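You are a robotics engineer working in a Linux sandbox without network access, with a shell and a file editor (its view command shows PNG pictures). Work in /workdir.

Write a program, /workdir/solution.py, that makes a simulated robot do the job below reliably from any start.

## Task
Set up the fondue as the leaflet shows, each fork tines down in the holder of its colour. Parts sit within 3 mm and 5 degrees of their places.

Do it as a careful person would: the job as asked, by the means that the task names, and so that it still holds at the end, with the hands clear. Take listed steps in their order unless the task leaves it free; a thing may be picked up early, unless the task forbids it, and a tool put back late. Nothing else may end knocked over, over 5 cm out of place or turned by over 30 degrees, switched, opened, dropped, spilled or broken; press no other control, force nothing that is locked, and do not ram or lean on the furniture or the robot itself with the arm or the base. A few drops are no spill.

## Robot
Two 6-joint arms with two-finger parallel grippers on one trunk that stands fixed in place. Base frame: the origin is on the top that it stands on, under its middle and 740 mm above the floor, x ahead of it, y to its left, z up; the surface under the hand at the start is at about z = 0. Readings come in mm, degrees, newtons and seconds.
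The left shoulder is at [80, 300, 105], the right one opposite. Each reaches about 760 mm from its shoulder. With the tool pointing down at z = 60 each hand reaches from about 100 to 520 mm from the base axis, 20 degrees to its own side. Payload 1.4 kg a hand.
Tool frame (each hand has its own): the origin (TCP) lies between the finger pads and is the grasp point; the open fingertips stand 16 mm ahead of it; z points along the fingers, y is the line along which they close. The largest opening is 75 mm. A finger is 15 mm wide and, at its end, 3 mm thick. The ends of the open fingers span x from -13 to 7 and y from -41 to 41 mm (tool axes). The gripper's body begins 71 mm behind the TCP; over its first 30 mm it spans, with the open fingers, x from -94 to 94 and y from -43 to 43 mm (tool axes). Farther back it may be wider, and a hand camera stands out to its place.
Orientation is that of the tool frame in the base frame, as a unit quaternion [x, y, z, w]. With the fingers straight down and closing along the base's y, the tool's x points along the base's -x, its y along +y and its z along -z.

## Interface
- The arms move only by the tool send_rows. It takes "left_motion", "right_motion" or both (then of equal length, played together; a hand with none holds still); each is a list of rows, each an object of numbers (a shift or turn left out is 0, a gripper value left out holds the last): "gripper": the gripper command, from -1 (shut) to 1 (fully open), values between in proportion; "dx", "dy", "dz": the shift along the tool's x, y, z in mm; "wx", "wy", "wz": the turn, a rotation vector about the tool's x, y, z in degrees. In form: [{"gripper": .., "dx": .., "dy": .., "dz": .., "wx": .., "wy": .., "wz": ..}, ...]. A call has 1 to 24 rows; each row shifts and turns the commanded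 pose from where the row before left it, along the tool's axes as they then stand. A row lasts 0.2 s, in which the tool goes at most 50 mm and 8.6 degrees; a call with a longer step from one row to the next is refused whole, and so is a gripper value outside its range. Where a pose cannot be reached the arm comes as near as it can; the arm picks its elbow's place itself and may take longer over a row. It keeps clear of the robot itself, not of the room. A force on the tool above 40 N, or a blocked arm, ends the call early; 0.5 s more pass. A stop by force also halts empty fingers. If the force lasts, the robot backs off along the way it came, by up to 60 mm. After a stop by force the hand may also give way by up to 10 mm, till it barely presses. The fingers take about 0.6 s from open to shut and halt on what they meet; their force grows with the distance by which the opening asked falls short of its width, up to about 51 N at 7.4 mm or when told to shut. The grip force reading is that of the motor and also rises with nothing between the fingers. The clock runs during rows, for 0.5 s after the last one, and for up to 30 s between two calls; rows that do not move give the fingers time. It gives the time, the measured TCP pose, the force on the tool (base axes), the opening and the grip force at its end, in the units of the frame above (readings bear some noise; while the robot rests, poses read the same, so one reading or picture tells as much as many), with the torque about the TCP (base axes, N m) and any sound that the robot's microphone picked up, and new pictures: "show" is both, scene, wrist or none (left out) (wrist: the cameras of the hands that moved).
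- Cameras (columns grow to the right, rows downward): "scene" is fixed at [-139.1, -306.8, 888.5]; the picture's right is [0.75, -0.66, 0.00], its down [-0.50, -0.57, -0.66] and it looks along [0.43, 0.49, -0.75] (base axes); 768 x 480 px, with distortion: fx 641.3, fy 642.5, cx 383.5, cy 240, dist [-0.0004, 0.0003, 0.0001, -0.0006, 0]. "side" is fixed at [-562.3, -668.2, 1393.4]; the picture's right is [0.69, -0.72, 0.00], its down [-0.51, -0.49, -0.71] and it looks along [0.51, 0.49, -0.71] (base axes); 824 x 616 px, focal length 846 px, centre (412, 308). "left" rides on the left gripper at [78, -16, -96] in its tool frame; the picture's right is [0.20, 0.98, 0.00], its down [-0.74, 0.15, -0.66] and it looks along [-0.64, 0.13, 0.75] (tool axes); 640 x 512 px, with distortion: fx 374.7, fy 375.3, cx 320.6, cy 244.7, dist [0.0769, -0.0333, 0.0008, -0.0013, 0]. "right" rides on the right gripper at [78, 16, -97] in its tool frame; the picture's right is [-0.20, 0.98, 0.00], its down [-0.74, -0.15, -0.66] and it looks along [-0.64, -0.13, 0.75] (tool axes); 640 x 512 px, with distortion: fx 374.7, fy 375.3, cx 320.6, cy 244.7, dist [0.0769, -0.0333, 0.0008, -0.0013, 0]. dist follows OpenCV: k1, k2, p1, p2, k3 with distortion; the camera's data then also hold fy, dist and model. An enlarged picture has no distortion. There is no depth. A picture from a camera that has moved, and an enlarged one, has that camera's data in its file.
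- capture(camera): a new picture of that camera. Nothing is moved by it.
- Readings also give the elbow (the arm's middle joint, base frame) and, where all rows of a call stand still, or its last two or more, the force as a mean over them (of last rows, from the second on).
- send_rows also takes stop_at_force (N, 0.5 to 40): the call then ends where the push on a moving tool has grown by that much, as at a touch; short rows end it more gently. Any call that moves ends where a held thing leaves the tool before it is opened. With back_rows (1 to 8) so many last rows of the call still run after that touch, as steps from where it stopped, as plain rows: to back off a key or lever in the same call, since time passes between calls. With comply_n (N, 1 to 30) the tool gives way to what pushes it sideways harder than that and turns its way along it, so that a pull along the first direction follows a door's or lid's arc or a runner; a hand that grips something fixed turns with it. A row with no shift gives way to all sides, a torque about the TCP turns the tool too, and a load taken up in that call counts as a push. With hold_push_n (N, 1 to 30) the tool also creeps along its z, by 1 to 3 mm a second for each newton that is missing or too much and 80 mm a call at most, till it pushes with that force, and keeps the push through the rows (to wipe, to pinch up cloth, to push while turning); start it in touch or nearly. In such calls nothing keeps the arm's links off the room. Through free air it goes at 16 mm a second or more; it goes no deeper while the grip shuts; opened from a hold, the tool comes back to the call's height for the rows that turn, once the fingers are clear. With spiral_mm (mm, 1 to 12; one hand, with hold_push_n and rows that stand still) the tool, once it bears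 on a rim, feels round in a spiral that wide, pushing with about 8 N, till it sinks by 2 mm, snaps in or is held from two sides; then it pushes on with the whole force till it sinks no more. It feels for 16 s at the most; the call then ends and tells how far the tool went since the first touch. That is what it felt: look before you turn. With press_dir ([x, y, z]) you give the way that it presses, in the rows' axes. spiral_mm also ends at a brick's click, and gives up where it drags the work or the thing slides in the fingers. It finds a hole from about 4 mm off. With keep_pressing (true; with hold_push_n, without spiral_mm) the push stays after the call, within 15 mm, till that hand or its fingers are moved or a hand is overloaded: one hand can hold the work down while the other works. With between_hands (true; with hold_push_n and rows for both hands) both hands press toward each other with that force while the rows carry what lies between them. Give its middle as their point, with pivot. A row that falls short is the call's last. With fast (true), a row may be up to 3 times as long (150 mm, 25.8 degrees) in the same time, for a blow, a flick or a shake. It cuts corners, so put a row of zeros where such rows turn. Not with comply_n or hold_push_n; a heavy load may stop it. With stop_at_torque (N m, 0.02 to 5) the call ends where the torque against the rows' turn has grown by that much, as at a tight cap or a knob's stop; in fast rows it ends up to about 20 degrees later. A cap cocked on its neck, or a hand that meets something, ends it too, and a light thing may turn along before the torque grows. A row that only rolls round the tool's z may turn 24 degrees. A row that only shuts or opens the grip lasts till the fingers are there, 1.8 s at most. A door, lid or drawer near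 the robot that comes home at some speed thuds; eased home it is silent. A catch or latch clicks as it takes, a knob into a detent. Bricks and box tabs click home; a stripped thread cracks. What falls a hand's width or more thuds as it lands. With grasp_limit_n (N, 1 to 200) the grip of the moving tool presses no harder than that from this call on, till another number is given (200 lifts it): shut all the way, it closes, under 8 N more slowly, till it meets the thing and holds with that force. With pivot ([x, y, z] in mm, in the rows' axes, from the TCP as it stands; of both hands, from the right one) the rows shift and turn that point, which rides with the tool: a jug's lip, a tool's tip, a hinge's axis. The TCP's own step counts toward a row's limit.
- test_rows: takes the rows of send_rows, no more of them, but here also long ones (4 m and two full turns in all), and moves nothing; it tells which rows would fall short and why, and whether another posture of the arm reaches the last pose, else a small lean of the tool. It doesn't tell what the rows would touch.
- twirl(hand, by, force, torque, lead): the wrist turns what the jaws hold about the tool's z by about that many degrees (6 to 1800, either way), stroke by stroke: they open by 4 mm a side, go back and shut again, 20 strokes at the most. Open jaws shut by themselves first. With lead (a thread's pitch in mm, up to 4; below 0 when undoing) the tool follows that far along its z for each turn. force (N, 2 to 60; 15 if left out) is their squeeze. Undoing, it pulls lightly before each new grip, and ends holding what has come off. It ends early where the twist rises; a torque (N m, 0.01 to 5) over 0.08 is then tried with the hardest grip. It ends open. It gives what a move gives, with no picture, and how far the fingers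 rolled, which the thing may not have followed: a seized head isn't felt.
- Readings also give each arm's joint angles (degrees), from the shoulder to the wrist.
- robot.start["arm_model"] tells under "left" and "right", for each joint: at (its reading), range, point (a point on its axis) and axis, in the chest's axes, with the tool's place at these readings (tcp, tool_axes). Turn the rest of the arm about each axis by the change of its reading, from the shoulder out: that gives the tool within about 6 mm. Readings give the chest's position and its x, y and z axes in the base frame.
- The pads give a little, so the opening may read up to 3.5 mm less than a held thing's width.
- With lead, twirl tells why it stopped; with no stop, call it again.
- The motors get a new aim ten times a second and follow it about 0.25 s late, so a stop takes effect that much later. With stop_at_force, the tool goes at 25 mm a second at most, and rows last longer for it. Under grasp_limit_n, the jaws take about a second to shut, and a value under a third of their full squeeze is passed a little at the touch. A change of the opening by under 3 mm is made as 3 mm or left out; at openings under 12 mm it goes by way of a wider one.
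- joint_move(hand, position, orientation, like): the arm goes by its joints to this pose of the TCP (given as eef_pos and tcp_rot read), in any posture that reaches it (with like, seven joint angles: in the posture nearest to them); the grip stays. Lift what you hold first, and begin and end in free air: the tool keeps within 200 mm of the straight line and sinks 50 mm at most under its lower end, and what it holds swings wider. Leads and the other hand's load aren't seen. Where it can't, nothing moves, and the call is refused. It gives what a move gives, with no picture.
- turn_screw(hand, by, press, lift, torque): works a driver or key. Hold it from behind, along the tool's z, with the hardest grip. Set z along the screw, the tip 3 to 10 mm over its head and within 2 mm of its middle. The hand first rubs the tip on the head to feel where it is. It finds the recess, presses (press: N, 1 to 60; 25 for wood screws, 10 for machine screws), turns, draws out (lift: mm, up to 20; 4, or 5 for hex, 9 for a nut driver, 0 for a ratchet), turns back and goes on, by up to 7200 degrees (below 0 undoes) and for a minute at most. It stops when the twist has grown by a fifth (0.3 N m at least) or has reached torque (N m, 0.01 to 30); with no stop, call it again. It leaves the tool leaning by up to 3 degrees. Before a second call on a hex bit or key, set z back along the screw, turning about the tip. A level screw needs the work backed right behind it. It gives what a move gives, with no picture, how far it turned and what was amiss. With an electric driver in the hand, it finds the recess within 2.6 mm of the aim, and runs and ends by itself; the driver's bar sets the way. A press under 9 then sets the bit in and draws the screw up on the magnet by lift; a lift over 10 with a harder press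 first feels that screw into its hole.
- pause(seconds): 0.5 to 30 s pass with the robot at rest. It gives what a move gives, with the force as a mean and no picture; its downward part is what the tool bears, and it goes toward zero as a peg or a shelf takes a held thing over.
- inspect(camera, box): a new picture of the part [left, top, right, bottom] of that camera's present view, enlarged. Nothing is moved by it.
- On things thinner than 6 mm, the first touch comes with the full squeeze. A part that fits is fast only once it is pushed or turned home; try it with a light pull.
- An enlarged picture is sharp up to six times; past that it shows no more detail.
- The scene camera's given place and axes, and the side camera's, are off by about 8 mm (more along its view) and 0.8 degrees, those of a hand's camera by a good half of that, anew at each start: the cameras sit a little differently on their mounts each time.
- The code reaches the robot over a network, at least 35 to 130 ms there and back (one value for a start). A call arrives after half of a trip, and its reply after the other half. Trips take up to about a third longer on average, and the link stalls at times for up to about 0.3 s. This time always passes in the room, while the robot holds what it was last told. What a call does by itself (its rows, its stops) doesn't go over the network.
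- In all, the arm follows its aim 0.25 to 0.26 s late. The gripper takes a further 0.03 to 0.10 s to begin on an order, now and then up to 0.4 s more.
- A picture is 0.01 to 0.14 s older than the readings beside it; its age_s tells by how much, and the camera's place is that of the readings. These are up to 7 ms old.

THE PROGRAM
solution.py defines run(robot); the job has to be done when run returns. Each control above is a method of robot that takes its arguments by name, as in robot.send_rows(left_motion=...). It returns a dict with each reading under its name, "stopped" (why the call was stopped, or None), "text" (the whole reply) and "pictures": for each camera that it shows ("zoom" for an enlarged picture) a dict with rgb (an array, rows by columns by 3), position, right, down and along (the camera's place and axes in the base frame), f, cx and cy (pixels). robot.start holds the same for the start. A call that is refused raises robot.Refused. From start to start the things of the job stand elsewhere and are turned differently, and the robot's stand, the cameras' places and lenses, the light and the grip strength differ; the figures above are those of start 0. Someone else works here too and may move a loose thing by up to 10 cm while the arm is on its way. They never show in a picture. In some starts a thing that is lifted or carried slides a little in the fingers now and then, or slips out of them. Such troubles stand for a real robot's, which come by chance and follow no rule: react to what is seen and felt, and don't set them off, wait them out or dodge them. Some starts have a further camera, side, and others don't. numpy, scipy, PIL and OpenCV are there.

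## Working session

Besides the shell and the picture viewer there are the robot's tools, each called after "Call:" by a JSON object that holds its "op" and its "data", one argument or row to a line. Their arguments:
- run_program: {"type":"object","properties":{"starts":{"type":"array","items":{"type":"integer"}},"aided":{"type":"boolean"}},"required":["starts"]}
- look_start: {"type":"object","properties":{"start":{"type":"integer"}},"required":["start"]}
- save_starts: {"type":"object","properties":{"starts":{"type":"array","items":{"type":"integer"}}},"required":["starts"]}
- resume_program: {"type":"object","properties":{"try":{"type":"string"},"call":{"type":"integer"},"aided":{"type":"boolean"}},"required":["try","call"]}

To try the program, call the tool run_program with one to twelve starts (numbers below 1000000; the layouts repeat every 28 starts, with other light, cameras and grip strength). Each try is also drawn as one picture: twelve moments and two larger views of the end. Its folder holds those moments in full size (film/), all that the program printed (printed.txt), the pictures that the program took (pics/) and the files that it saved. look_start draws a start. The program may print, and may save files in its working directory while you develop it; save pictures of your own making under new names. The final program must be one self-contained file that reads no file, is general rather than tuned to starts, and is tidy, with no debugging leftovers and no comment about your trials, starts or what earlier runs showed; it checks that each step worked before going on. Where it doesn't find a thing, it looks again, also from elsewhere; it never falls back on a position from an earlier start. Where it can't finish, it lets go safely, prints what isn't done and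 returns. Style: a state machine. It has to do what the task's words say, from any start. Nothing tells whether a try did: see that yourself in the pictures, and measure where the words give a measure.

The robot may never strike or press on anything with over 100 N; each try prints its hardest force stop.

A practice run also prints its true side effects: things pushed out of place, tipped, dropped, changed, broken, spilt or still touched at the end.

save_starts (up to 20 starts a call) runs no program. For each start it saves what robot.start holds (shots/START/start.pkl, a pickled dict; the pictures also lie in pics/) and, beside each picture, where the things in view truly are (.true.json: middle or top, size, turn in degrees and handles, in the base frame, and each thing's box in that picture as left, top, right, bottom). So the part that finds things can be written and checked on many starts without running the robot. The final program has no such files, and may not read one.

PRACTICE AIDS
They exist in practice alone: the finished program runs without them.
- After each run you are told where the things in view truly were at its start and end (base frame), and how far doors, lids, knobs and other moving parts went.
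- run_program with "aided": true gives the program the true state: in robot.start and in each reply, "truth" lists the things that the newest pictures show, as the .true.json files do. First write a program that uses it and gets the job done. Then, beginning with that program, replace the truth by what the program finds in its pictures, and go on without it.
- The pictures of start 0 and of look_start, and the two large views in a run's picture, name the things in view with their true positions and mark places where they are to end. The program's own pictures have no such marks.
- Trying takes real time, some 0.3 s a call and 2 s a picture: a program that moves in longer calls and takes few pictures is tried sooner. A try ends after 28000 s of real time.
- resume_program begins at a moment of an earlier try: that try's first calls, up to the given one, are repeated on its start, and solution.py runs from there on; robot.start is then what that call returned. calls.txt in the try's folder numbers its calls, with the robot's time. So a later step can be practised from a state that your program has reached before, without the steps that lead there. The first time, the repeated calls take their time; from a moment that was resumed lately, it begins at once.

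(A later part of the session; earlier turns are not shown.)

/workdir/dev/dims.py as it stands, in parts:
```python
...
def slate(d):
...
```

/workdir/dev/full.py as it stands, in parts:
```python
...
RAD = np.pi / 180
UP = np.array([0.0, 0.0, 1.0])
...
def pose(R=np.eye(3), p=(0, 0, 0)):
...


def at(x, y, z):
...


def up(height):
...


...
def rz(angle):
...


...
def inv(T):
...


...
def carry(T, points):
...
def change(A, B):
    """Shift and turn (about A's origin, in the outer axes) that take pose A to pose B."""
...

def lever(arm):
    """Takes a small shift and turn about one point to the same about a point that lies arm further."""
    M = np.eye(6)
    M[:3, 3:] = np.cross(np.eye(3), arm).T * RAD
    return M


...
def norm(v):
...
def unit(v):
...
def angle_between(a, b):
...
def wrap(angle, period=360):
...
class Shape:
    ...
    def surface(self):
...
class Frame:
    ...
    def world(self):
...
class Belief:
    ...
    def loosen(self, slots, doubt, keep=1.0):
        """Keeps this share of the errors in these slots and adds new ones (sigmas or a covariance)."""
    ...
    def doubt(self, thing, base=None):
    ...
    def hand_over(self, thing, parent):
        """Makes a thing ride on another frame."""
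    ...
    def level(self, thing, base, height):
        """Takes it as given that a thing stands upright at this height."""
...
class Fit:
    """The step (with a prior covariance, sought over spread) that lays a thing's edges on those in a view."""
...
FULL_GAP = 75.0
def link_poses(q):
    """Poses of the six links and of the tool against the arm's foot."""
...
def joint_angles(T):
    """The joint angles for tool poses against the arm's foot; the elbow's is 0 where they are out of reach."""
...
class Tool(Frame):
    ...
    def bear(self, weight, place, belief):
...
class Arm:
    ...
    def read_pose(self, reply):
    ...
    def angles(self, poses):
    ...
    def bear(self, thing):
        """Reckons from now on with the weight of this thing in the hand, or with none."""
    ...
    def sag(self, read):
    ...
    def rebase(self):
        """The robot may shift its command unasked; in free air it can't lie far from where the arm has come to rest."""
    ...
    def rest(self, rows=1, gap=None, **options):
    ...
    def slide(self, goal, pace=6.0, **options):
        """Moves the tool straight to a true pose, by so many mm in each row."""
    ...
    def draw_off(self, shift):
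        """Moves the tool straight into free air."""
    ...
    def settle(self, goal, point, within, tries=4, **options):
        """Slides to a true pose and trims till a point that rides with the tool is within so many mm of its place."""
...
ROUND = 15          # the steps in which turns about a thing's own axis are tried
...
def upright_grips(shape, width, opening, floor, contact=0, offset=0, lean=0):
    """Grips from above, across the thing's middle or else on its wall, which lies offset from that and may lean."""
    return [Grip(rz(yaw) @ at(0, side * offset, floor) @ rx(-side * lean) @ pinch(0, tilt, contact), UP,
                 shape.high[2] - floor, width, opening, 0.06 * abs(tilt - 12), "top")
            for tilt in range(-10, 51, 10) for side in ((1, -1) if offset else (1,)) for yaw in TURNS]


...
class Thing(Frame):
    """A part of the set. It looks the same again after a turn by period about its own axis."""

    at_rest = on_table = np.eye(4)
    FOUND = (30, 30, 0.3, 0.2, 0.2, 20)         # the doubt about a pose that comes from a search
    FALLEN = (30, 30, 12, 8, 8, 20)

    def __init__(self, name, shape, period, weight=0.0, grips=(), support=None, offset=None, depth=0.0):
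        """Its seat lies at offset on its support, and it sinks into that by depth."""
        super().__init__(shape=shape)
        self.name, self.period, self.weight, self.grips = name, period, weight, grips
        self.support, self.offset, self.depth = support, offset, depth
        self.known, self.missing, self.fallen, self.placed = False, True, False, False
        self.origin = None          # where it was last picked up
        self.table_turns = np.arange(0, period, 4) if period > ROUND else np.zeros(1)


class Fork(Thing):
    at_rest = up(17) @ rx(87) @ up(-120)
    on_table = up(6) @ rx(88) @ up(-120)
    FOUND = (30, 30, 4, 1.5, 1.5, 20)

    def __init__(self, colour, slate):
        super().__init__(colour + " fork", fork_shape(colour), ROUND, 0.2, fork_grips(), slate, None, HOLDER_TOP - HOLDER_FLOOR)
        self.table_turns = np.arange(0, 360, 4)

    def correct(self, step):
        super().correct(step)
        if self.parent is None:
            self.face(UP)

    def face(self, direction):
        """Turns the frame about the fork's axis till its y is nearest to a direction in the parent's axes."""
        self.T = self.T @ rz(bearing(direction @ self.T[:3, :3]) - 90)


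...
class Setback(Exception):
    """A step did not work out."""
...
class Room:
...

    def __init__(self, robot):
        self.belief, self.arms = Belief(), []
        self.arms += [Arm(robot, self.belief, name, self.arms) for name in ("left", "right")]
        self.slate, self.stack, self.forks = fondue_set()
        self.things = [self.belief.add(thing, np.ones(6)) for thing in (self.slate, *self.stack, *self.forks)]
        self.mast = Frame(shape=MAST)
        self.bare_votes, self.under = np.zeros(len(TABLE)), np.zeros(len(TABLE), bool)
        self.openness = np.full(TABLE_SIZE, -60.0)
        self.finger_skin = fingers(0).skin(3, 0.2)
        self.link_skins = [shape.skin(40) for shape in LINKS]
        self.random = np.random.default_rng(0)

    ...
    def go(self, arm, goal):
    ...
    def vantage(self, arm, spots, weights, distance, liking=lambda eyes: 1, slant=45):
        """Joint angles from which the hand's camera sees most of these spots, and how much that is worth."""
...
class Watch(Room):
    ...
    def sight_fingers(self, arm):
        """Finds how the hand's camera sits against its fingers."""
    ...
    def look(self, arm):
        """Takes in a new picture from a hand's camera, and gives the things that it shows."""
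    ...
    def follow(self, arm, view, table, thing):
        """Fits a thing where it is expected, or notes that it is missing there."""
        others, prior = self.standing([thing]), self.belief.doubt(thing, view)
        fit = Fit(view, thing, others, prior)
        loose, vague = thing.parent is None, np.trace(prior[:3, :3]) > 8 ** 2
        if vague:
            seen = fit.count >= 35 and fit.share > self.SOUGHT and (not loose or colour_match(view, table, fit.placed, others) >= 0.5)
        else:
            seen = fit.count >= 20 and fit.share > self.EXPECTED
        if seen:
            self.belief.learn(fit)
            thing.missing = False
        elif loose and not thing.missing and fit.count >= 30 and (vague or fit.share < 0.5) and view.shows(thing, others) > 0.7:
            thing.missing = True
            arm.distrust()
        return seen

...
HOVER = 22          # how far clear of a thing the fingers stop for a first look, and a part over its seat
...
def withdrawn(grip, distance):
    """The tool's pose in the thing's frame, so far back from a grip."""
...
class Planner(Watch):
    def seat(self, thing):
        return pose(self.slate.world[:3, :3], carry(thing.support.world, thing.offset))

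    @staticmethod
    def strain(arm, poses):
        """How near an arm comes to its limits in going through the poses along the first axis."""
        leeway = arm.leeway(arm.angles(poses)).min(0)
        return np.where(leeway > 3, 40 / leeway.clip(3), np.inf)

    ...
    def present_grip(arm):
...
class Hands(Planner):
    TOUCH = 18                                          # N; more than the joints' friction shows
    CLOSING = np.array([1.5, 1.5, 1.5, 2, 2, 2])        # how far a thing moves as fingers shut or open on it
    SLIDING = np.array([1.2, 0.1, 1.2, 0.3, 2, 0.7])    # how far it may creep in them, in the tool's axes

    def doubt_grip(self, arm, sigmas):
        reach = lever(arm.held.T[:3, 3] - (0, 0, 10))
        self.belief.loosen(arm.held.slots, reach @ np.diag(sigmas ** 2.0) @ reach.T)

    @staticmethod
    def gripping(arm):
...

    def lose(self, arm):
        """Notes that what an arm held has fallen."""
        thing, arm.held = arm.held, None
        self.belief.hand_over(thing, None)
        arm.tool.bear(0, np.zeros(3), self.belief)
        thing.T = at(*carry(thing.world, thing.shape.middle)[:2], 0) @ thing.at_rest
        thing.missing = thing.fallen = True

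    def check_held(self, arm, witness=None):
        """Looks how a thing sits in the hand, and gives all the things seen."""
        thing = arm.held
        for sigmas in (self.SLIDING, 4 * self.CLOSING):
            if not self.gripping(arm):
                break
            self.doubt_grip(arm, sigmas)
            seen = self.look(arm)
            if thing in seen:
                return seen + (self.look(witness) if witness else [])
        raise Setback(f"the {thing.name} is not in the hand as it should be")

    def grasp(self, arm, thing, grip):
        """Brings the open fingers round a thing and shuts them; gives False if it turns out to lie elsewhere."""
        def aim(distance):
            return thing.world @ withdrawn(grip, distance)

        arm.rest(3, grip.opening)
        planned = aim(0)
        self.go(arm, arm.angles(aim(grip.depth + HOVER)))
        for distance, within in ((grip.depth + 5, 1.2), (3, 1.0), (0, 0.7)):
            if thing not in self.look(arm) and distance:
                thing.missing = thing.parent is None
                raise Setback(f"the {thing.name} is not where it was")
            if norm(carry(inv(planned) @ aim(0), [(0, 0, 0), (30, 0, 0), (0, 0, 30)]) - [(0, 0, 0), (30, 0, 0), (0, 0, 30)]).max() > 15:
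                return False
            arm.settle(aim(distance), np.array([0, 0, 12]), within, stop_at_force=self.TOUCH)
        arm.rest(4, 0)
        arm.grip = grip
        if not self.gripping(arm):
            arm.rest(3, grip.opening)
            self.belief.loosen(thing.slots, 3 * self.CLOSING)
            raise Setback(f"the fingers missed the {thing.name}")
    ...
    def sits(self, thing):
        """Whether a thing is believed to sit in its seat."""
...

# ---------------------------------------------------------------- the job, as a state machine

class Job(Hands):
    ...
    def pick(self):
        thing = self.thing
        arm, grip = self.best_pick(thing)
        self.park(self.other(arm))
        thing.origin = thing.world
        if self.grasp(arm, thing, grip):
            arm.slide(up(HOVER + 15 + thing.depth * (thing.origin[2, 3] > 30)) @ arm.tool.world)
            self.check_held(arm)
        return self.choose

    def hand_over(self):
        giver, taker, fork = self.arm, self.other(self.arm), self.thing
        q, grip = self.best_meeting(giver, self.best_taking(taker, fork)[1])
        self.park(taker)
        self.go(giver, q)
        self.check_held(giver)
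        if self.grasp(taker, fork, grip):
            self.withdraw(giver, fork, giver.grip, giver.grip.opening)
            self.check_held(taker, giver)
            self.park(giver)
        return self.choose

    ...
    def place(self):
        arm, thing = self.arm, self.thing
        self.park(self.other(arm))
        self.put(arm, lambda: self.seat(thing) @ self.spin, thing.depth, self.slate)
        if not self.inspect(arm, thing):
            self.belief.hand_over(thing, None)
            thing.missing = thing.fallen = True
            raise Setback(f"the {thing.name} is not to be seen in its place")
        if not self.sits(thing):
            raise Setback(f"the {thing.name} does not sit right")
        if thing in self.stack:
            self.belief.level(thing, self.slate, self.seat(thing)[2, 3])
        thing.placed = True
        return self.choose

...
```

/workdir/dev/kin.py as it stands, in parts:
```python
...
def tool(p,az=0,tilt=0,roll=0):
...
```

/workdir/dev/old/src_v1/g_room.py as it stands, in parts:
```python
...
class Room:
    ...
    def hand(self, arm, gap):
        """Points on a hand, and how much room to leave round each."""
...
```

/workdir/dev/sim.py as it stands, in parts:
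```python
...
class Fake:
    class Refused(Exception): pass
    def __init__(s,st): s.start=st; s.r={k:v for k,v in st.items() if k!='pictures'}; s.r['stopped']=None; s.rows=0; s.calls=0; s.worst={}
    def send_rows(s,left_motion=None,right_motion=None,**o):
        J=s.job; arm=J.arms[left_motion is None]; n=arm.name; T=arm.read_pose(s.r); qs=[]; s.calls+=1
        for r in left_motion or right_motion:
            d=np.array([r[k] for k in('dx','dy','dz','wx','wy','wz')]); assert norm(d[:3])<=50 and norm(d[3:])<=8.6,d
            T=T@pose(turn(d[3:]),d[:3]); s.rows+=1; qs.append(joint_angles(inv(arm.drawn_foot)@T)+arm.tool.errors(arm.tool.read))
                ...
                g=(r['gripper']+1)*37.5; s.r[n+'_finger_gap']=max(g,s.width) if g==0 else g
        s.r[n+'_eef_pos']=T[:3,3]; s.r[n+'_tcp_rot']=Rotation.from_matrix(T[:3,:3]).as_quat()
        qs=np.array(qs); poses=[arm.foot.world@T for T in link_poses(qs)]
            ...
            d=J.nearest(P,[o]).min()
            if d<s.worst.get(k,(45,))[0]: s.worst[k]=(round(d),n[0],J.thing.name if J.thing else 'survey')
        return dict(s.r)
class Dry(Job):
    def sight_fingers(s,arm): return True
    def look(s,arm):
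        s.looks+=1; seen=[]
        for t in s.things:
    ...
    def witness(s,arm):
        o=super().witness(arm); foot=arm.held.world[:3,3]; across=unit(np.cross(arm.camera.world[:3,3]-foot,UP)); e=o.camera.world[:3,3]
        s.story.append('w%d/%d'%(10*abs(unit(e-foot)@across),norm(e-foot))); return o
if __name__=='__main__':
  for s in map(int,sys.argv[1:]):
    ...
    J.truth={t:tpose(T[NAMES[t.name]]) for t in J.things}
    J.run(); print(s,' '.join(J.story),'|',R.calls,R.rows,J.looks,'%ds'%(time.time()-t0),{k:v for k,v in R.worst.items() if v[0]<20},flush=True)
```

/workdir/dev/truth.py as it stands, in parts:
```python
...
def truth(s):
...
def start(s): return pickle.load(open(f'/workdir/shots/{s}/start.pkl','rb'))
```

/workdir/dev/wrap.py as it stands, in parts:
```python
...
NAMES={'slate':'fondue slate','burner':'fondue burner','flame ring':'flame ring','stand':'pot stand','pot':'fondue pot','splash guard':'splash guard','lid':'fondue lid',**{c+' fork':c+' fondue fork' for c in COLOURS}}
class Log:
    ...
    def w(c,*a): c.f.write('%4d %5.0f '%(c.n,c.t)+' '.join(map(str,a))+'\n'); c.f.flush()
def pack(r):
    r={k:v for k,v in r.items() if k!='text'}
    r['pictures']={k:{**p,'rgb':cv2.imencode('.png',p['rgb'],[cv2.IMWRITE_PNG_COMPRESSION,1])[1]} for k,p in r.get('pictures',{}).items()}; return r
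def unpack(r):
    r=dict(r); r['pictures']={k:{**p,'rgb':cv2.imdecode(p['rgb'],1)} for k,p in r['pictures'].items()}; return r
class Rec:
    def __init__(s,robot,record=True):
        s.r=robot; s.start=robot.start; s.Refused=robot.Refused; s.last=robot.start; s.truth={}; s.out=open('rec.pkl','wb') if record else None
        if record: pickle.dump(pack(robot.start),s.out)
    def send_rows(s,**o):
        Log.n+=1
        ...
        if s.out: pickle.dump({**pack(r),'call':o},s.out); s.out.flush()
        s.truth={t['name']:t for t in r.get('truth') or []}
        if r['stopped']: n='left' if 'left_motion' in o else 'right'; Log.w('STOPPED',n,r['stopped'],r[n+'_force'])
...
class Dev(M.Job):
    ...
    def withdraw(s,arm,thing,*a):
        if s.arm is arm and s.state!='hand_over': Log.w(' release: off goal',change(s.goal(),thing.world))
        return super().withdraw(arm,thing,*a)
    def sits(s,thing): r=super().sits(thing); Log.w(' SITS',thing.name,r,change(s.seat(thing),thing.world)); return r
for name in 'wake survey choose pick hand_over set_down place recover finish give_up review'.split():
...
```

```bash
cd /workdir/dev; python - <<'EOF'
p='src/k_job.py'; s=open(p).read()
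a=s.index("    def lose(self, arm):"); b=s.index("# ---------------------------------------------------------------- the job, as")
s=s[:a]+'''    def lose(self, arm):
        """Notes that what an arm held has fallen."""
        thing, arm.held = arm.held, None
        self.belief.hand_over(thing, None)
        arm.bear(None)
        thing.T = at(*carry(thing.world, thing.shape.middle)[:2], 0) @ thing.at_rest
        thing.missing = thing.fallen = True

    def check_held(self, arm, witness=None):
        """Looks how a thing sits in the hand."""
        thing = arm.held
        for sigmas in (self.SLIDING, 4 * self.CLOSING):
            if not self.gripping(arm):
                break
            self.doubt_grip(arm, sigmas)
            if sum(thing in self.look(each) for each in (arm, witness) if each):
                return
        raise Setback(f"the {thing.name} is not in the hand as it should be")

    def grasp(self, arm, thing, grip):
        """Brings the open fingers round a thing and shuts them; gives False if it turns out to lie elsewhere."""
        def aim(distance):
            return thing.world @ withdrawn(grip, distance)

        arm.rest(3, grip.opening)
        planned = aim(0)
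        self.go(arm, arm.angles(aim(grip.depth + HOVER)))
        for distance, within in ((grip.depth + 5, 1.5), (3, 1.2), (0, 0.9)):
            if thing not in self.look(arm) and distance:
                thing.missing = thing.parent is None
                raise Setback(f"the {thing.name} is not where it was")
            if apart(planned, aim(0), 30) > 15:
                return False
            arm.settle(aim(distance), np.array([0, 0, 12]), within, stop_at_force=self.TOUCH)
        arm.rest(4, 0)
        arm.grip = grip
        if not self.gripping(arm):
            arm.rest(3, grip.opening)
            self.belief.loosen(thing.slots, 3 * self.CLOSING)
            raise Setback(f"the fingers missed the {thing.name}")
        arm.held = thing
        self.belief.hand_over(thing, arm.tool)
        self.doubt_grip(arm, self.CLOSING)
        return True

    def withdraw(self, arm, thing, grip, gap):
        """Opens the fingers to a gap and draws them off a thing."""
        arm.rest(4, gap)
        arm.held = None
        arm.rebase()
        arm.draw_off(thing.world[:3, :3] @ grip.out * (grip.depth + HOVER))

    def vagueness(self, thing):
        """By how many mm a thing may stand elsewhere across its support than is believed."""
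        return np.sqrt(np.linalg.eigvalsh(self.belief.doubt(thing, thing.support)[:2, :2]).max())

    def witness(self, arm):
        """Brings the other hand's camera to where it sees the held thing over its seat from the side, if it can."""
        other, thing = self.other(arm), arm.held
        foot = thing.world[:3, 3]
        across = unit(np.cross(arm.camera.world[:3, 3] - foot, UP))
        spots = np.vstack([carry(each.world, each.shape.surface[::3]) for each in (thing, self.slate)]) + UP
        weights = np.exp(-norm(spots - foot) / 60)
        q, _ = self.vantage(other, spots, weights, 300, lambda eyes: 0.3 + np.abs(unit(eyes - foot) @ across), 80)
        if q is None:
            return None
        if other.gap > 15:
            other.rest(3, 10)
        self.go(other, q)
        self.look(other)
        return other

    def put(self, arm, goal, depth, parent):
        """Lowers what an arm holds into the pose that goal() gives, and leaves it there."""
        thing = arm.held

        def aim(height):
            return up(height) @ goal() @ inv(thing.T)

        def miss(height):
            return change(thing.world, up(height) @ goal())

        self.go(arm, arm.angles(aim(depth + HOVER)))
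        planned = goal()
        self.check_held(arm)
        witness = self.witness(arm) if parent and self.vagueness(thing) > self.SURE else None
        if parent and parent.missing or apart(planned, goal(), 30) > 15:
            raise Setback("the slate is not where it was")
        for _ in range(4):
            arm.settle(aim(depth + 5), thing.T[:3, 3], 0.8 if parent else 2)
            self.check_held(arm, witness)
            if norm(miss(depth + 5)[:2]) < (1 if parent else 3) and norm(miss(depth + 5)[3:]) < (1.2 if parent else 2):
                break
        for height in np.linspace(min(depth, 4 + depth / 1.2), 0, 2 + int(depth / 30)) if depth else (0,):
            arm.settle(aim(height), thing.T[:3, 3], 0.9, 3, pace=4, stop_at_force=self.TOUCH)
        self.check_held(arm, witness)
        if miss(0)[2] < -3 - 0.05 * depth:
            raise Setback(f"the {thing.name} does not go down")
        grip, resting = self.present_grip(arm), up(min(miss(0)[2], 0) - 1) @ arm.tool.world
        self.belief.hand_over(thing, parent)
        self.belief.loosen(thing.slots, self.CLOSING)
        arm.bear(None)
        arm.slide(resting, pace=4)
        self.withdraw(arm, thing, grip, min(grip.width + 12, FULL_GAP))

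    def misfit(self, thing):
        """How far a thing is from sitting in its place, as a share of what is allowed."""
        lean = angle_between(thing.world[:3, 2], self.slate.world[:3, 2])
        errors = [change(seat, thing.world) for seat in (self.seat(thing), self.slate.world @ at(*thing.place))]
        spin = abs(wrap(errors[0][5], thing.period)) if thing.period > ROUND else 0
        return max(*(norm(error[:3]) / 3 for error in errors), lean / 5, spin / 5)

    def inspect(self, arm, thing):
        """Looks at a thing that was just put down, from elsewhere too till its place is sure; tells whether it was seen."""
        seen = False
        for attempt in range(4):
            if attempt:
                spots, last = carry(thing.world, thing.shape.surface[::4]) + 2 * UP, arm.camera.world[:3, 3]
                q, _ = self.vantage(arm, spots, np.ones(len(spots)), 260, lambda eyes: 1 - np.exp(-(norm(eyes - last) / 120) ** 2), 60)
                if q is None:
                    break
                self.belief.loosen(thing.slots, attempt * self.CLOSING * (not seen))
                self.go(arm, q)
            seen |= thing in self.look(arm)
            if seen and self.vagueness(thing) < self.SURE:
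                break
        return seen


'''+s[b:]
s=s.replace('''    CLOSING =''','''    SURE = 0.45                                         # mm; the doubt that is borne about a thing against its seat
    CLOSING =''',1)
s=s.replace('''            arm.slide(up(HOVER + 15 + thing.depth * (thing.origin[2, 3] > 30)) @ arm.tool.world)
''','''            arm.bear(thing)
            arm.draw_off(UP * (HOVER + 15 + thing.depth * seated))
''').replace('''        thing.origin = thing.world
''','''        thing.origin, seated = thing.world, thing.parent is self.slate
''')
s=s.replace('''            self.withdraw(giver, fork, giver.grip, giver.grip.opening)
''','''            giver.bear(None)
            taker.bear(fork)
            self.withdraw(giver, fork, giver.grip, giver.grip.opening)
''')
s=s.replace('''        if not self.sits(thing):
''','''        if self.misfit(thing) > (1 if thing in self.forks else 0.7) + 0.1 * min(self.setbacks[thing], 3):
''')
s=s.replace('''        if thing in self.stack:
            self.belief.level(thing, self.slate, self.seat(thing)[2, 3])
''','')
open(p,'w').write(s)

p='src/a_geom.py'; s=open(p).read()
s=s.replace('''def lever(arm):''','''def apart(A, B, reach):
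    """How far points within reach of the origin may move from pose A to pose B."""
    step = change(A, B)
    return norm(step[:3]) + reach * norm(step[3:]) * RAD


def lever(arm):''')
open(p,'w').write(s)

p='src/g_things.py'; s=open(p).read()
s=s.replace('''    FOUND = (30, 30, 0.3, 0.2, 0.2, 20)         # the doubt about a pose that comes from a search
    FALLEN = (30, 30, 12, 8, 8, 20)
''','''    FOUND = np.array([30, 30, 0.3, 0.2, 0.2, 20])       # the doubt about a pose that comes from a search
    FALLEN = np.array([30, 30, 12, 8, 8, 20])
''').replace("FOUND = (30, 30, 4, 1.5, 1.5, 20)","FOUND = np.array([30, 30, 4, 1.5, 1.5, 20])")
s=s.replace('''        self.table_turns = np.arange(0, period, 4) if period > ROUND else np.zeros(1)
''','''        self.table_turns = np.arange(0, period, 4) if period > ROUND else np.zeros(1)

    @property
    def place(self):
        """Where it belongs on the slate."""
        return self.support.place + self.offset if self.support else np.zeros(3)

    def correct(self, step):
        if self.period == ROUND:
            axis = self.T[:3, 2]
            step = np.r_[step[:3], step[3:] - axis * (axis @ step[3:])]
        super().correct(step)
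''')
s=s.replace("shape.high[2] - floor, width, opening, 0.06 * abs(tilt - 12)","shape.high[2] - floor, width, opening, 0.06 * abs(tilt - 12) * (2 if offset else 1)")
open(p,'w').write(s)

p='src/j_plan.py'; s=open(p).read()
s=s.replace('''    def seat(self, thing):
        return pose(self.slate.world[:3, :3], carry(thing.support.world, thing.offset))
''','''    def seat(self, thing):
        """A thing's pose on its support."""
        return pose(self.slate.world[:3, :3], carry(thing.support.world, thing.offset))

    def target(self, thing):
        """Where to put a thing: as near to its place on the slate as to that on its support."""
        return (self.seat(thing) + self.slate.world @ at(*thing.place)) / 2
''')
open(p,'w').write(s)
p='src/k_job.py'; s=open(p).read()
s=s.replace("lambda: self.seat(thing) @ self.spin","lambda: self.target(thing) @ self.spin")
open(p,'w').write(s)

p='src/i_watch.py'; s=open(p).read()
s=s.replace('''        loose, vague = thing.parent is None, np.trace(prior[:3, :3]) > 8 ** 2
''','''        loose, vague = thing.parent is None, np.trace(prior[:3, :3]) > 8 ** 2
        if fit.count >= 50 and fit.share < self.SOUGHT and not vague:
            nudged = Fit(view, thing, others, prior + np.diag(self.NUDGE ** 2))
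            if nudged.share > max(self.SOUGHT, fit.share + 0.15):
                fit = nudged
                self.belief.loosen(thing.slots, self.NUDGE)
''').replace('''
    def __init__(self, robot):''','''    NUDGE = np.array([2.5, 2.5, 1, 1, 1, 2])    # how far a thing may have been pushed and still be followed

    def __init__(self, robot):''',1)
open(p,'w').write(s)

p='wrap.py'; s=open(p).read()
s=s.replace("r={k:v for k,v in r.items() if k!='text'}","r=dict(r)")
s=s.replace("    def sits(s,thing): r=super().sits(thing); Log.w(' SITS',thing.name,r,change(s.seat(thing),thing.world)); return r",
"""    def misfit(s,thing): r=super().misfit(thing); Log.w(' MISFIT',thing.name,'%.2f'%r,change(s.seat(thing),thing.world),'abs',(inv(s.slate.world)@thing.world)[:3,3]-thing.place,s.true_error(thing)); return r
    def vagueness(s,thing): r=super().vagueness(thing); Log.w('  vague %.2f'%r); return r
    def true_error(s,thing):
        T=s.robot.truth; a,b=T.get(NAMES[thing.name]),T.get('fondue slate')
        if not(a and b and thing.offset): return ''
        return 'TRUE %s tilt %s'%(carry(inv(at(*b['centre'][:2],0)@rz(b['yaw'])),a['centre'])-thing.place-(0,0,78.5 if thing in s.forks else thing.shape.high[2]/2),a['tilt'])""")
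s=s.replace("s.truth={t['name']:t for t in r.get('truth') or []}","s.truth.update({t['name']:t for t in r.get('truth') or []})").replace("s.truth={}; s.out","s.truth={t['name']:t for t in robot.start.get('truth') or []}; s.out")
s=s.replace("change(s.goal(),thing.world))","change(s.goal(),thing.world),s.true_error(thing) if thing.parent else '')")
open(p,'w').write(s)

p='sim.py'; s=open(p).read()
s=s.replace("    def sight_fingers(s,arm): return True","    def sight_fingers(s,arm): return True\n    def vagueness(s,t): return 1 if t.parent is not s.slate and (t in s.forks or t.name=='pot') else 0\n    def misfit(s,t): return 0")
s=s.replace("        o=super().witness(arm); foot","        o=super().witness(arm)\n        if o is None: s.story.append('NOWITNESS'); return o\n        foot")
s=s.replace("        s.r[n+'_eef_pos']=T[:3,3];","        s.cmd[n]=T; qc=joint_angles(inv(arm.drawn_foot)@T); T=arm.drawn_foot@link_poses(qc+arm.sag(qc))[6]\n        s.r[n+'_eef_pos']=T[:3,3];").replace("T=arm.read_pose(s.r); qs=[]","T=s.cmd.get(n,arm.read_pose(s.r)); qs=[]").replace("s.worst={}","s.worst={}; s.cmd={}")
s=s.replace("(round(d),n[0],J.thing.name if J.thing else 'survey')","(round(d),n[0],J.thing.name[:5] if J.thing else 'survey',[f.name for f in traceback.extract_stack() if f.filename.endswith('full.py')][2:-2][:3])")
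s=s.replace("for k,v in R.worst.items() if v[0]<20}","for k,v in R.worst.items() if v[0]<12 and v[3][:1]!=['wake']}")
open(p,'w').write(s)
EOF
python build.py; (timeout 560 python sim.py $(seq 0 2 27) | uniq > /tmp/a.txt &  timeout 560 python sim.py $(seq 1 2 27) | uniq > /tmp/b.txt; wait); cat /tmp/a.txt /tmp/b.txt | grep -v "is set up"
```

```text
0 bur:L20 fla:L19 sta:L19 pot:L50 w8/308 spl:R20 (279,-160) spl:L39 lid:L29 blu:R28 w7/278 yel:R12 w8/288 gre:R23 w8/308 whi:R20 >:L58 w8/239 | 220 1627 115 22s {'leafM': (5, 'r', 'survey', ['swing']), 'rest': (8, 'l', 'pot', ['grasp', 'settle', 'slide'])}
2 bur:L40 fla:L19 sta:L19 pot:R50 w7/274 spl:R19 (279,39) spl:L29 lid:L40 blu:R20 >:L67 w8/342 yel:L23 w7/269 gre:R20 >:L83 w8/365 whi:L10 w9/421 | 231 1802 119 25s {'leafM': (6, 'r', 'survey', ['swing'])}
4 bur:L20 fla:L19 sta:L19 pot:L50 w8/386 spl:R19 (199,-40) spl:L30 lid:L40 blu:R12 w7/303 yel:L23 w8/276 gre:R20 >:L81 w9/303 whi:L20 (229,-99) whi:R13 w8/364 | 240 1888 123 22s {'leafM': (5, 'r', 'survey', ['swing']), 'leafF': (-1, 'l', 'yello', ['put', 'withdraw'])}
6 bur:L20 fla:L40 sta:L19 pot:R50 w8/284 spl:R40 (200,79) spl:L30 lid:L29 blu:L23 w7/341 yel:L23 w7/341 gre:L20 w9/240 whi:L23 w9/294 | 216 1834 107 27s {'leafM': (5, 'r', 'survey', ['swing'])}
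8 bur:L19 fla:L19 sta:L19 pot:L40 w8/356 spl:R19 (199,19) spl:L30 lid:L40 blu:R28 w2/243 yel:R26 w4/248 gre:R28 w5/253 whi:R15 w7/298 | 219 1744 110 18s {'mill': (4, 'r', 'survey', ['look_for'])}
10 bur:L29 fla:L29 sta:L50 pot:L40 w8/355 spl:L40 lid:L40 blu:L15 w9/334 yel:L15 w4/370 gre:L23 w6/325 whi:L10 w2/354 | 210 1796 103 19s {'leafM': (6, 'r', 'survey', ['swing'])}
12 bur:L20 fla:L19 sta:L19 pot:L50 w9/347 spl:R19 (219,-40) spl:L30 lid:L40 blu:R26 w4/232 yel:R28 w7/258 gre:R32 w5/250 whi:R23 w8/246 | 231 1971 117 23s {'leafM': (6, 'r', 'survey', ['swing'])}
14 bur:L19 fla:L19 sta:L19 pot:L40 w9/420 spl:R19 (199,19) spl:L30 lid:L40 blu:R26 w6/248 yel:L23 w9/263 gre:R20 >:L85 w6/328 whi:R20 >:L84 w7/334 | 237 1888 119 35s {'mill': (9, 'r', 'splas', ['park', 'go', 'swing']), 'leafF': (0, 'l', 'yello', ['put', 'slide'])}
16 bur:L20 fla:L20 sta:L19 pot:L50 w9/387 spl:R19 (199,0) spl:L30 lid:L40 blu:R15 w8/242 yel:R15 w7/276 gre:R23 w9/278 whi:R15 w8/353 | 212 1594 107 24s {'leafM': (5, 'r', 'survey', ['swing']), 'leafF': (9, 'l', 'pot', ['grasp', 'settle', 'slide']), 'rest': (11, 'l', 'pot', ['grasp'])}
Setback in place: no clear way for the right arm
18 bur:L19 fla:L19 sta:L19 pot:L50 w8/357 spl:R19 (179,-40) spl:L40 lid:L40 blu:R10 >:L65 w9/407 yel:R10 >:L97 w9/355 gre:R20 >:L72 w5/328 whi:R23 w5/189 | 275 2210 128 50s {'leafM': (5, 'r', 'survey', ['swing'])}
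20 bur:L19 fla:L40 sta:L19 pot:L40 w9/419 spl:R19 (199,119) spl:L30 lid:L40 blu:R28 w7/280 yel:R15 w6/290 gre:R11 w9/267 whi:R15 w8/378 | 222 1818 109 26s {'mill': (4, 'r', 'survey', ['look_for', 'go', 'swing'])}
22 bur:L20 fla:L10 sta:L19 pot:R50 w8/250 spl:R40 lid:L40 blu:R15 w8/317 yel:L23 w6/381 gre:L20 w5/344 whi:L20 w8/436 | 202 1651 99 24s {'mill': (4, 'r', 'survey', ['look_for'])}
Setback in place: no clear way for the left arm
Setback in place: no clear way for the right arm
24 bur:L19 fla:L19 sta:L19 pot:R50 w9/339 spl:R19 (199,79) spl:L30 lid:L40 blu:R20 >:L68 w7/282 yel:R20 >:L70 w4/408 gre:R11 w9/264 whi:R11 w7/156 | 244 1970 120 31s {'leafM': (6, 'r', 'survey', ['swing'])}
26 bur:L19 fla:L19 sta:L19 pot:R50 w8/280 spl:R9 (179,79) spl:L40 lid:L29 blu:L20 w8/356 yel:L23 w7/323 gre:R20 >:L82 w9/346 whi:L23 w6/292 | 226 1816 113 23s {'leafM': (6, 'r', 'survey', ['swing']), 'leafF': (-22, 'l', 'blue ', ['put', 'withdraw'])}
Setback in finish: no clear way for the left arm
Not done: 
Setback in give_up: no clear way for the left arm
1 bur:L20 fla:L19 sta:L40 pot:L30 w3/389 spl:L40 lid:L29 blu:L15 w6/317 yel:L15 w8/374 gre:L23 w6/297 whi:L15 w7/280 | 225 1898 108 55s {'mill': (0, 'r', 'green', ['park', 'go', 'swing'])}
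3 bur:L19 fla:L20 sta:L19 pot:L50 w9/420 spl:R19 (219,159) spl:L30 lid:L40 blu:R12 w7/239 yel:L20 w9/263 gre:R15 w9/278 whi:R23 w8/353 | 212 1640 107 22s {'leafM': (6, 'r', 'survey', ['swing']), 'leafF': (-11, 'l', 'yello', ['put', 'slide'])}
5 bur:L10 fla:L19 sta:L19 pot:R40 w7/293 spl:R40 lid:L29 blu:R32 w5/263 yel:R32 w7/322 gre:R20 >:L46 w8/417 whi:L20 w8/298 | 211 1730 105 22s {'leafF': (1, 'l', 'stand', ['draw_off', 'slide'])}
7 bur:L19 fla:L40 sta:L19 pot:L50 w6/344 spl:R19 (199,-80) spl:L30 lid:L40 blu:R11 w8/304 yel:R11 w8/238 gre:R11 w6/261 whi:R11 w7/274 | 222 1872 109 18s {'mill': (3, 'r', 'survey', ['look_for']), 'leafF': (7, 'l', 'pot', ['put', 'slide']), 'rest': (7, 'l', 'pot', ['grasp', 'settle', 'slide'])}
9 bur:L20 fla:L19 sta:L29 pot:L50 w9/420 spl:R19 (219,39) spl:L30 lid:L40 blu:R12 w7/239 yel:L23 w9/310 gre:R20 >:L84 w6/328 whi:L20 (224,40) whi:R2 w8/327 | 236 1763 121 24s {'leafM': (6, 'r', 'survey', ['swing']), 'leafF': (-1, 'l', 'yello', ['put', 'withdraw'])}
11 bur:L19 fla:L9 sta:L19 pot:R50 w7/263 spl:R40 (460,-40) spl:L40 lid:L40 blu:R11 w8/381 yel:R15 w7/374 gre:R10 >:L90 w7/390 whi:L2 w5/370 | 225 1852 113 29s {'leafF': (-41, 'l', 'white', ['put', 'withdraw'])}
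13 bur:L19 fla:L19 sta:L19 pot:L40 w8/354 spl:R19 (199,139) spl:L30 lid:L40 blu:R26 w6/292 yel:R28 w8/318 gre:R32 w7/277 whi:R10 >:L61 w8/285 | 238 1998 116 27s {'mill': (4, 'r', 'survey', ['look_for', 'go', 'swing'])}
15 bur:L10 fla:L20 sta:L29 pot:L50 w9/420 spl:R29 (240,159) spl:L30 lid:L40 blu:R11 w8/308 yel:R11 w6/275 gre:R11 w9/278 whi:R11 w8/353 | 212 1616 107 23s {'leafM': (5, 'r', 'survey', ['swing']), 'rest': (7, 'l', 'pot', ['grasp', 'settle', 'slide'])}
17 bur:L19 fla:L19 sta:L29 pot:L50 w8/410 spl:R19 (239,0) spl:L30 lid:L40 blu:R28 w5/245 yel:R15 w7/275 gre:R23 w9/300 whi:R20 >:L55 w7/324 | 222 1755 113 22s {'leafM': (6, 'r', 'survey', ['swing']), 'rest': (8, 'l', 'pot', ['grasp'])}
Setback in pick: no clear way for the right arm
19 bur:L20 fla:L19 sta:L19 pot:L40 w8/386 spl:R19 (199,119) spl:L30 lid:L29 blu:R28 w7/279 yel:L23 w8/300 gre:R20 >:L60 w8/349 whi:R20 >:L66 w9/297 | 245 1932 121 41s {'mill': (4, 'r', 'survey', ['look_for', 'go', 'swing']), 'leafF': (0, 'l', 'yello', ['put', 'slide'])}
21 bur:L19 fla:L29 sta:L19 pot:R50 w7/337 spl:R29 (219,-20) spl:L30 lid:L40 blu:R11 w8/309 yel:R23 w8/305 gre:R20 >:L75 w8/399 whi:L20 w8/329 | 231 1855 116 27s {'leafM': (5, 'r', 'survey', ['swing'])}
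Setback in pick: no clear way for the right arm
Not done: yellow fork, green fork, white fork
Setback in give_up: no clear way for the right arm
23 bur:L19 fla:L29 sta:L19 pot:L40 w9/419 spl:L40 lid:L40 blu:R28 w7/280 | 157 1147 68 48s {'mill': (4, 'r', 'survey', ['look_for', 'go', 'swing'])}
25 bur:L9 fla:L19 sta:L19 pot:R50 w7/314 spl:L40 lid:L40 blu:R15 w9/285 yel:R20 >:L52 w9/331 gre:R20 >:L72 w8/326 whi:L20 w7/364 | 225 1855 111 19s {'leafM': (5, 'r', 'survey', ['swing']), 'leafF': (-27, 'l', 'white', ['put', 'withdraw'])}
27 bur:L19 fla:L10 sta:L19 pot:L50 w9/386 spl:R29 (200,59) spl:L30 lid:L40 blu:R12 w8/259 yel:L23 w9/290 gre:R20 >:L87 w7/352 whi:L20 (250,189) whi:R16 w8/335 | 237 1792 120 27s {'leafM': (6, 'r', 'survey', ['swing']), 'leafF': (-1, 'l', 'yello', ['put', 'withdraw'])}
```

```bash
cd /workdir && ls dev dev/src && wc -l dev/src/* dev/full.py && cat solution.py
```

```text
dev:
__pycache__
build.py
col.pkl
d1.py
d2.py
d3.py
d4.py
d5.py
dims.py
ex1.py
ex2.py
ex3.py
ex4.py
ex5.py
full.py
g1.py
k1.pkl
k1.py
k2.py
k3.py
k4.py
kin.py
mont.py
mot.py
old
ov.py
pl.py
r1.py
r2.py
r3.py
rep.py
s1.pkl
s1.py
s2.py
s3.py
sim.py
src
t1.py
t2.py
t3.py
t4.py
t5.py
t6.py
truth.py
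wrap.py

dev/src:
a_geom.py
b_shapes.py
c_belief.py
d_see.py
e_find.py
f_arm.py
g_things.py
h_room.py
i_watch.py
j_plan.py
k_job.py
   225 dev/src/a_geom.py
   116 dev/src/b_shapes.py
    85 dev/src/c_belief.py
   160 dev/src/d_see.py
    82 dev/src/e_find.py
   221 dev/src/f_arm.py
    86 dev/src/g_things.py
   159 dev/src/h_room.py
   139 dev/src/i_watch.py
   150 dev/src/j_plan.py
   280 dev/src/k_job.py
  1723 dev/full.py
  3426 total
import sys
sys.path.insert(0, '/workdir/dev')
from ex5 import run
```

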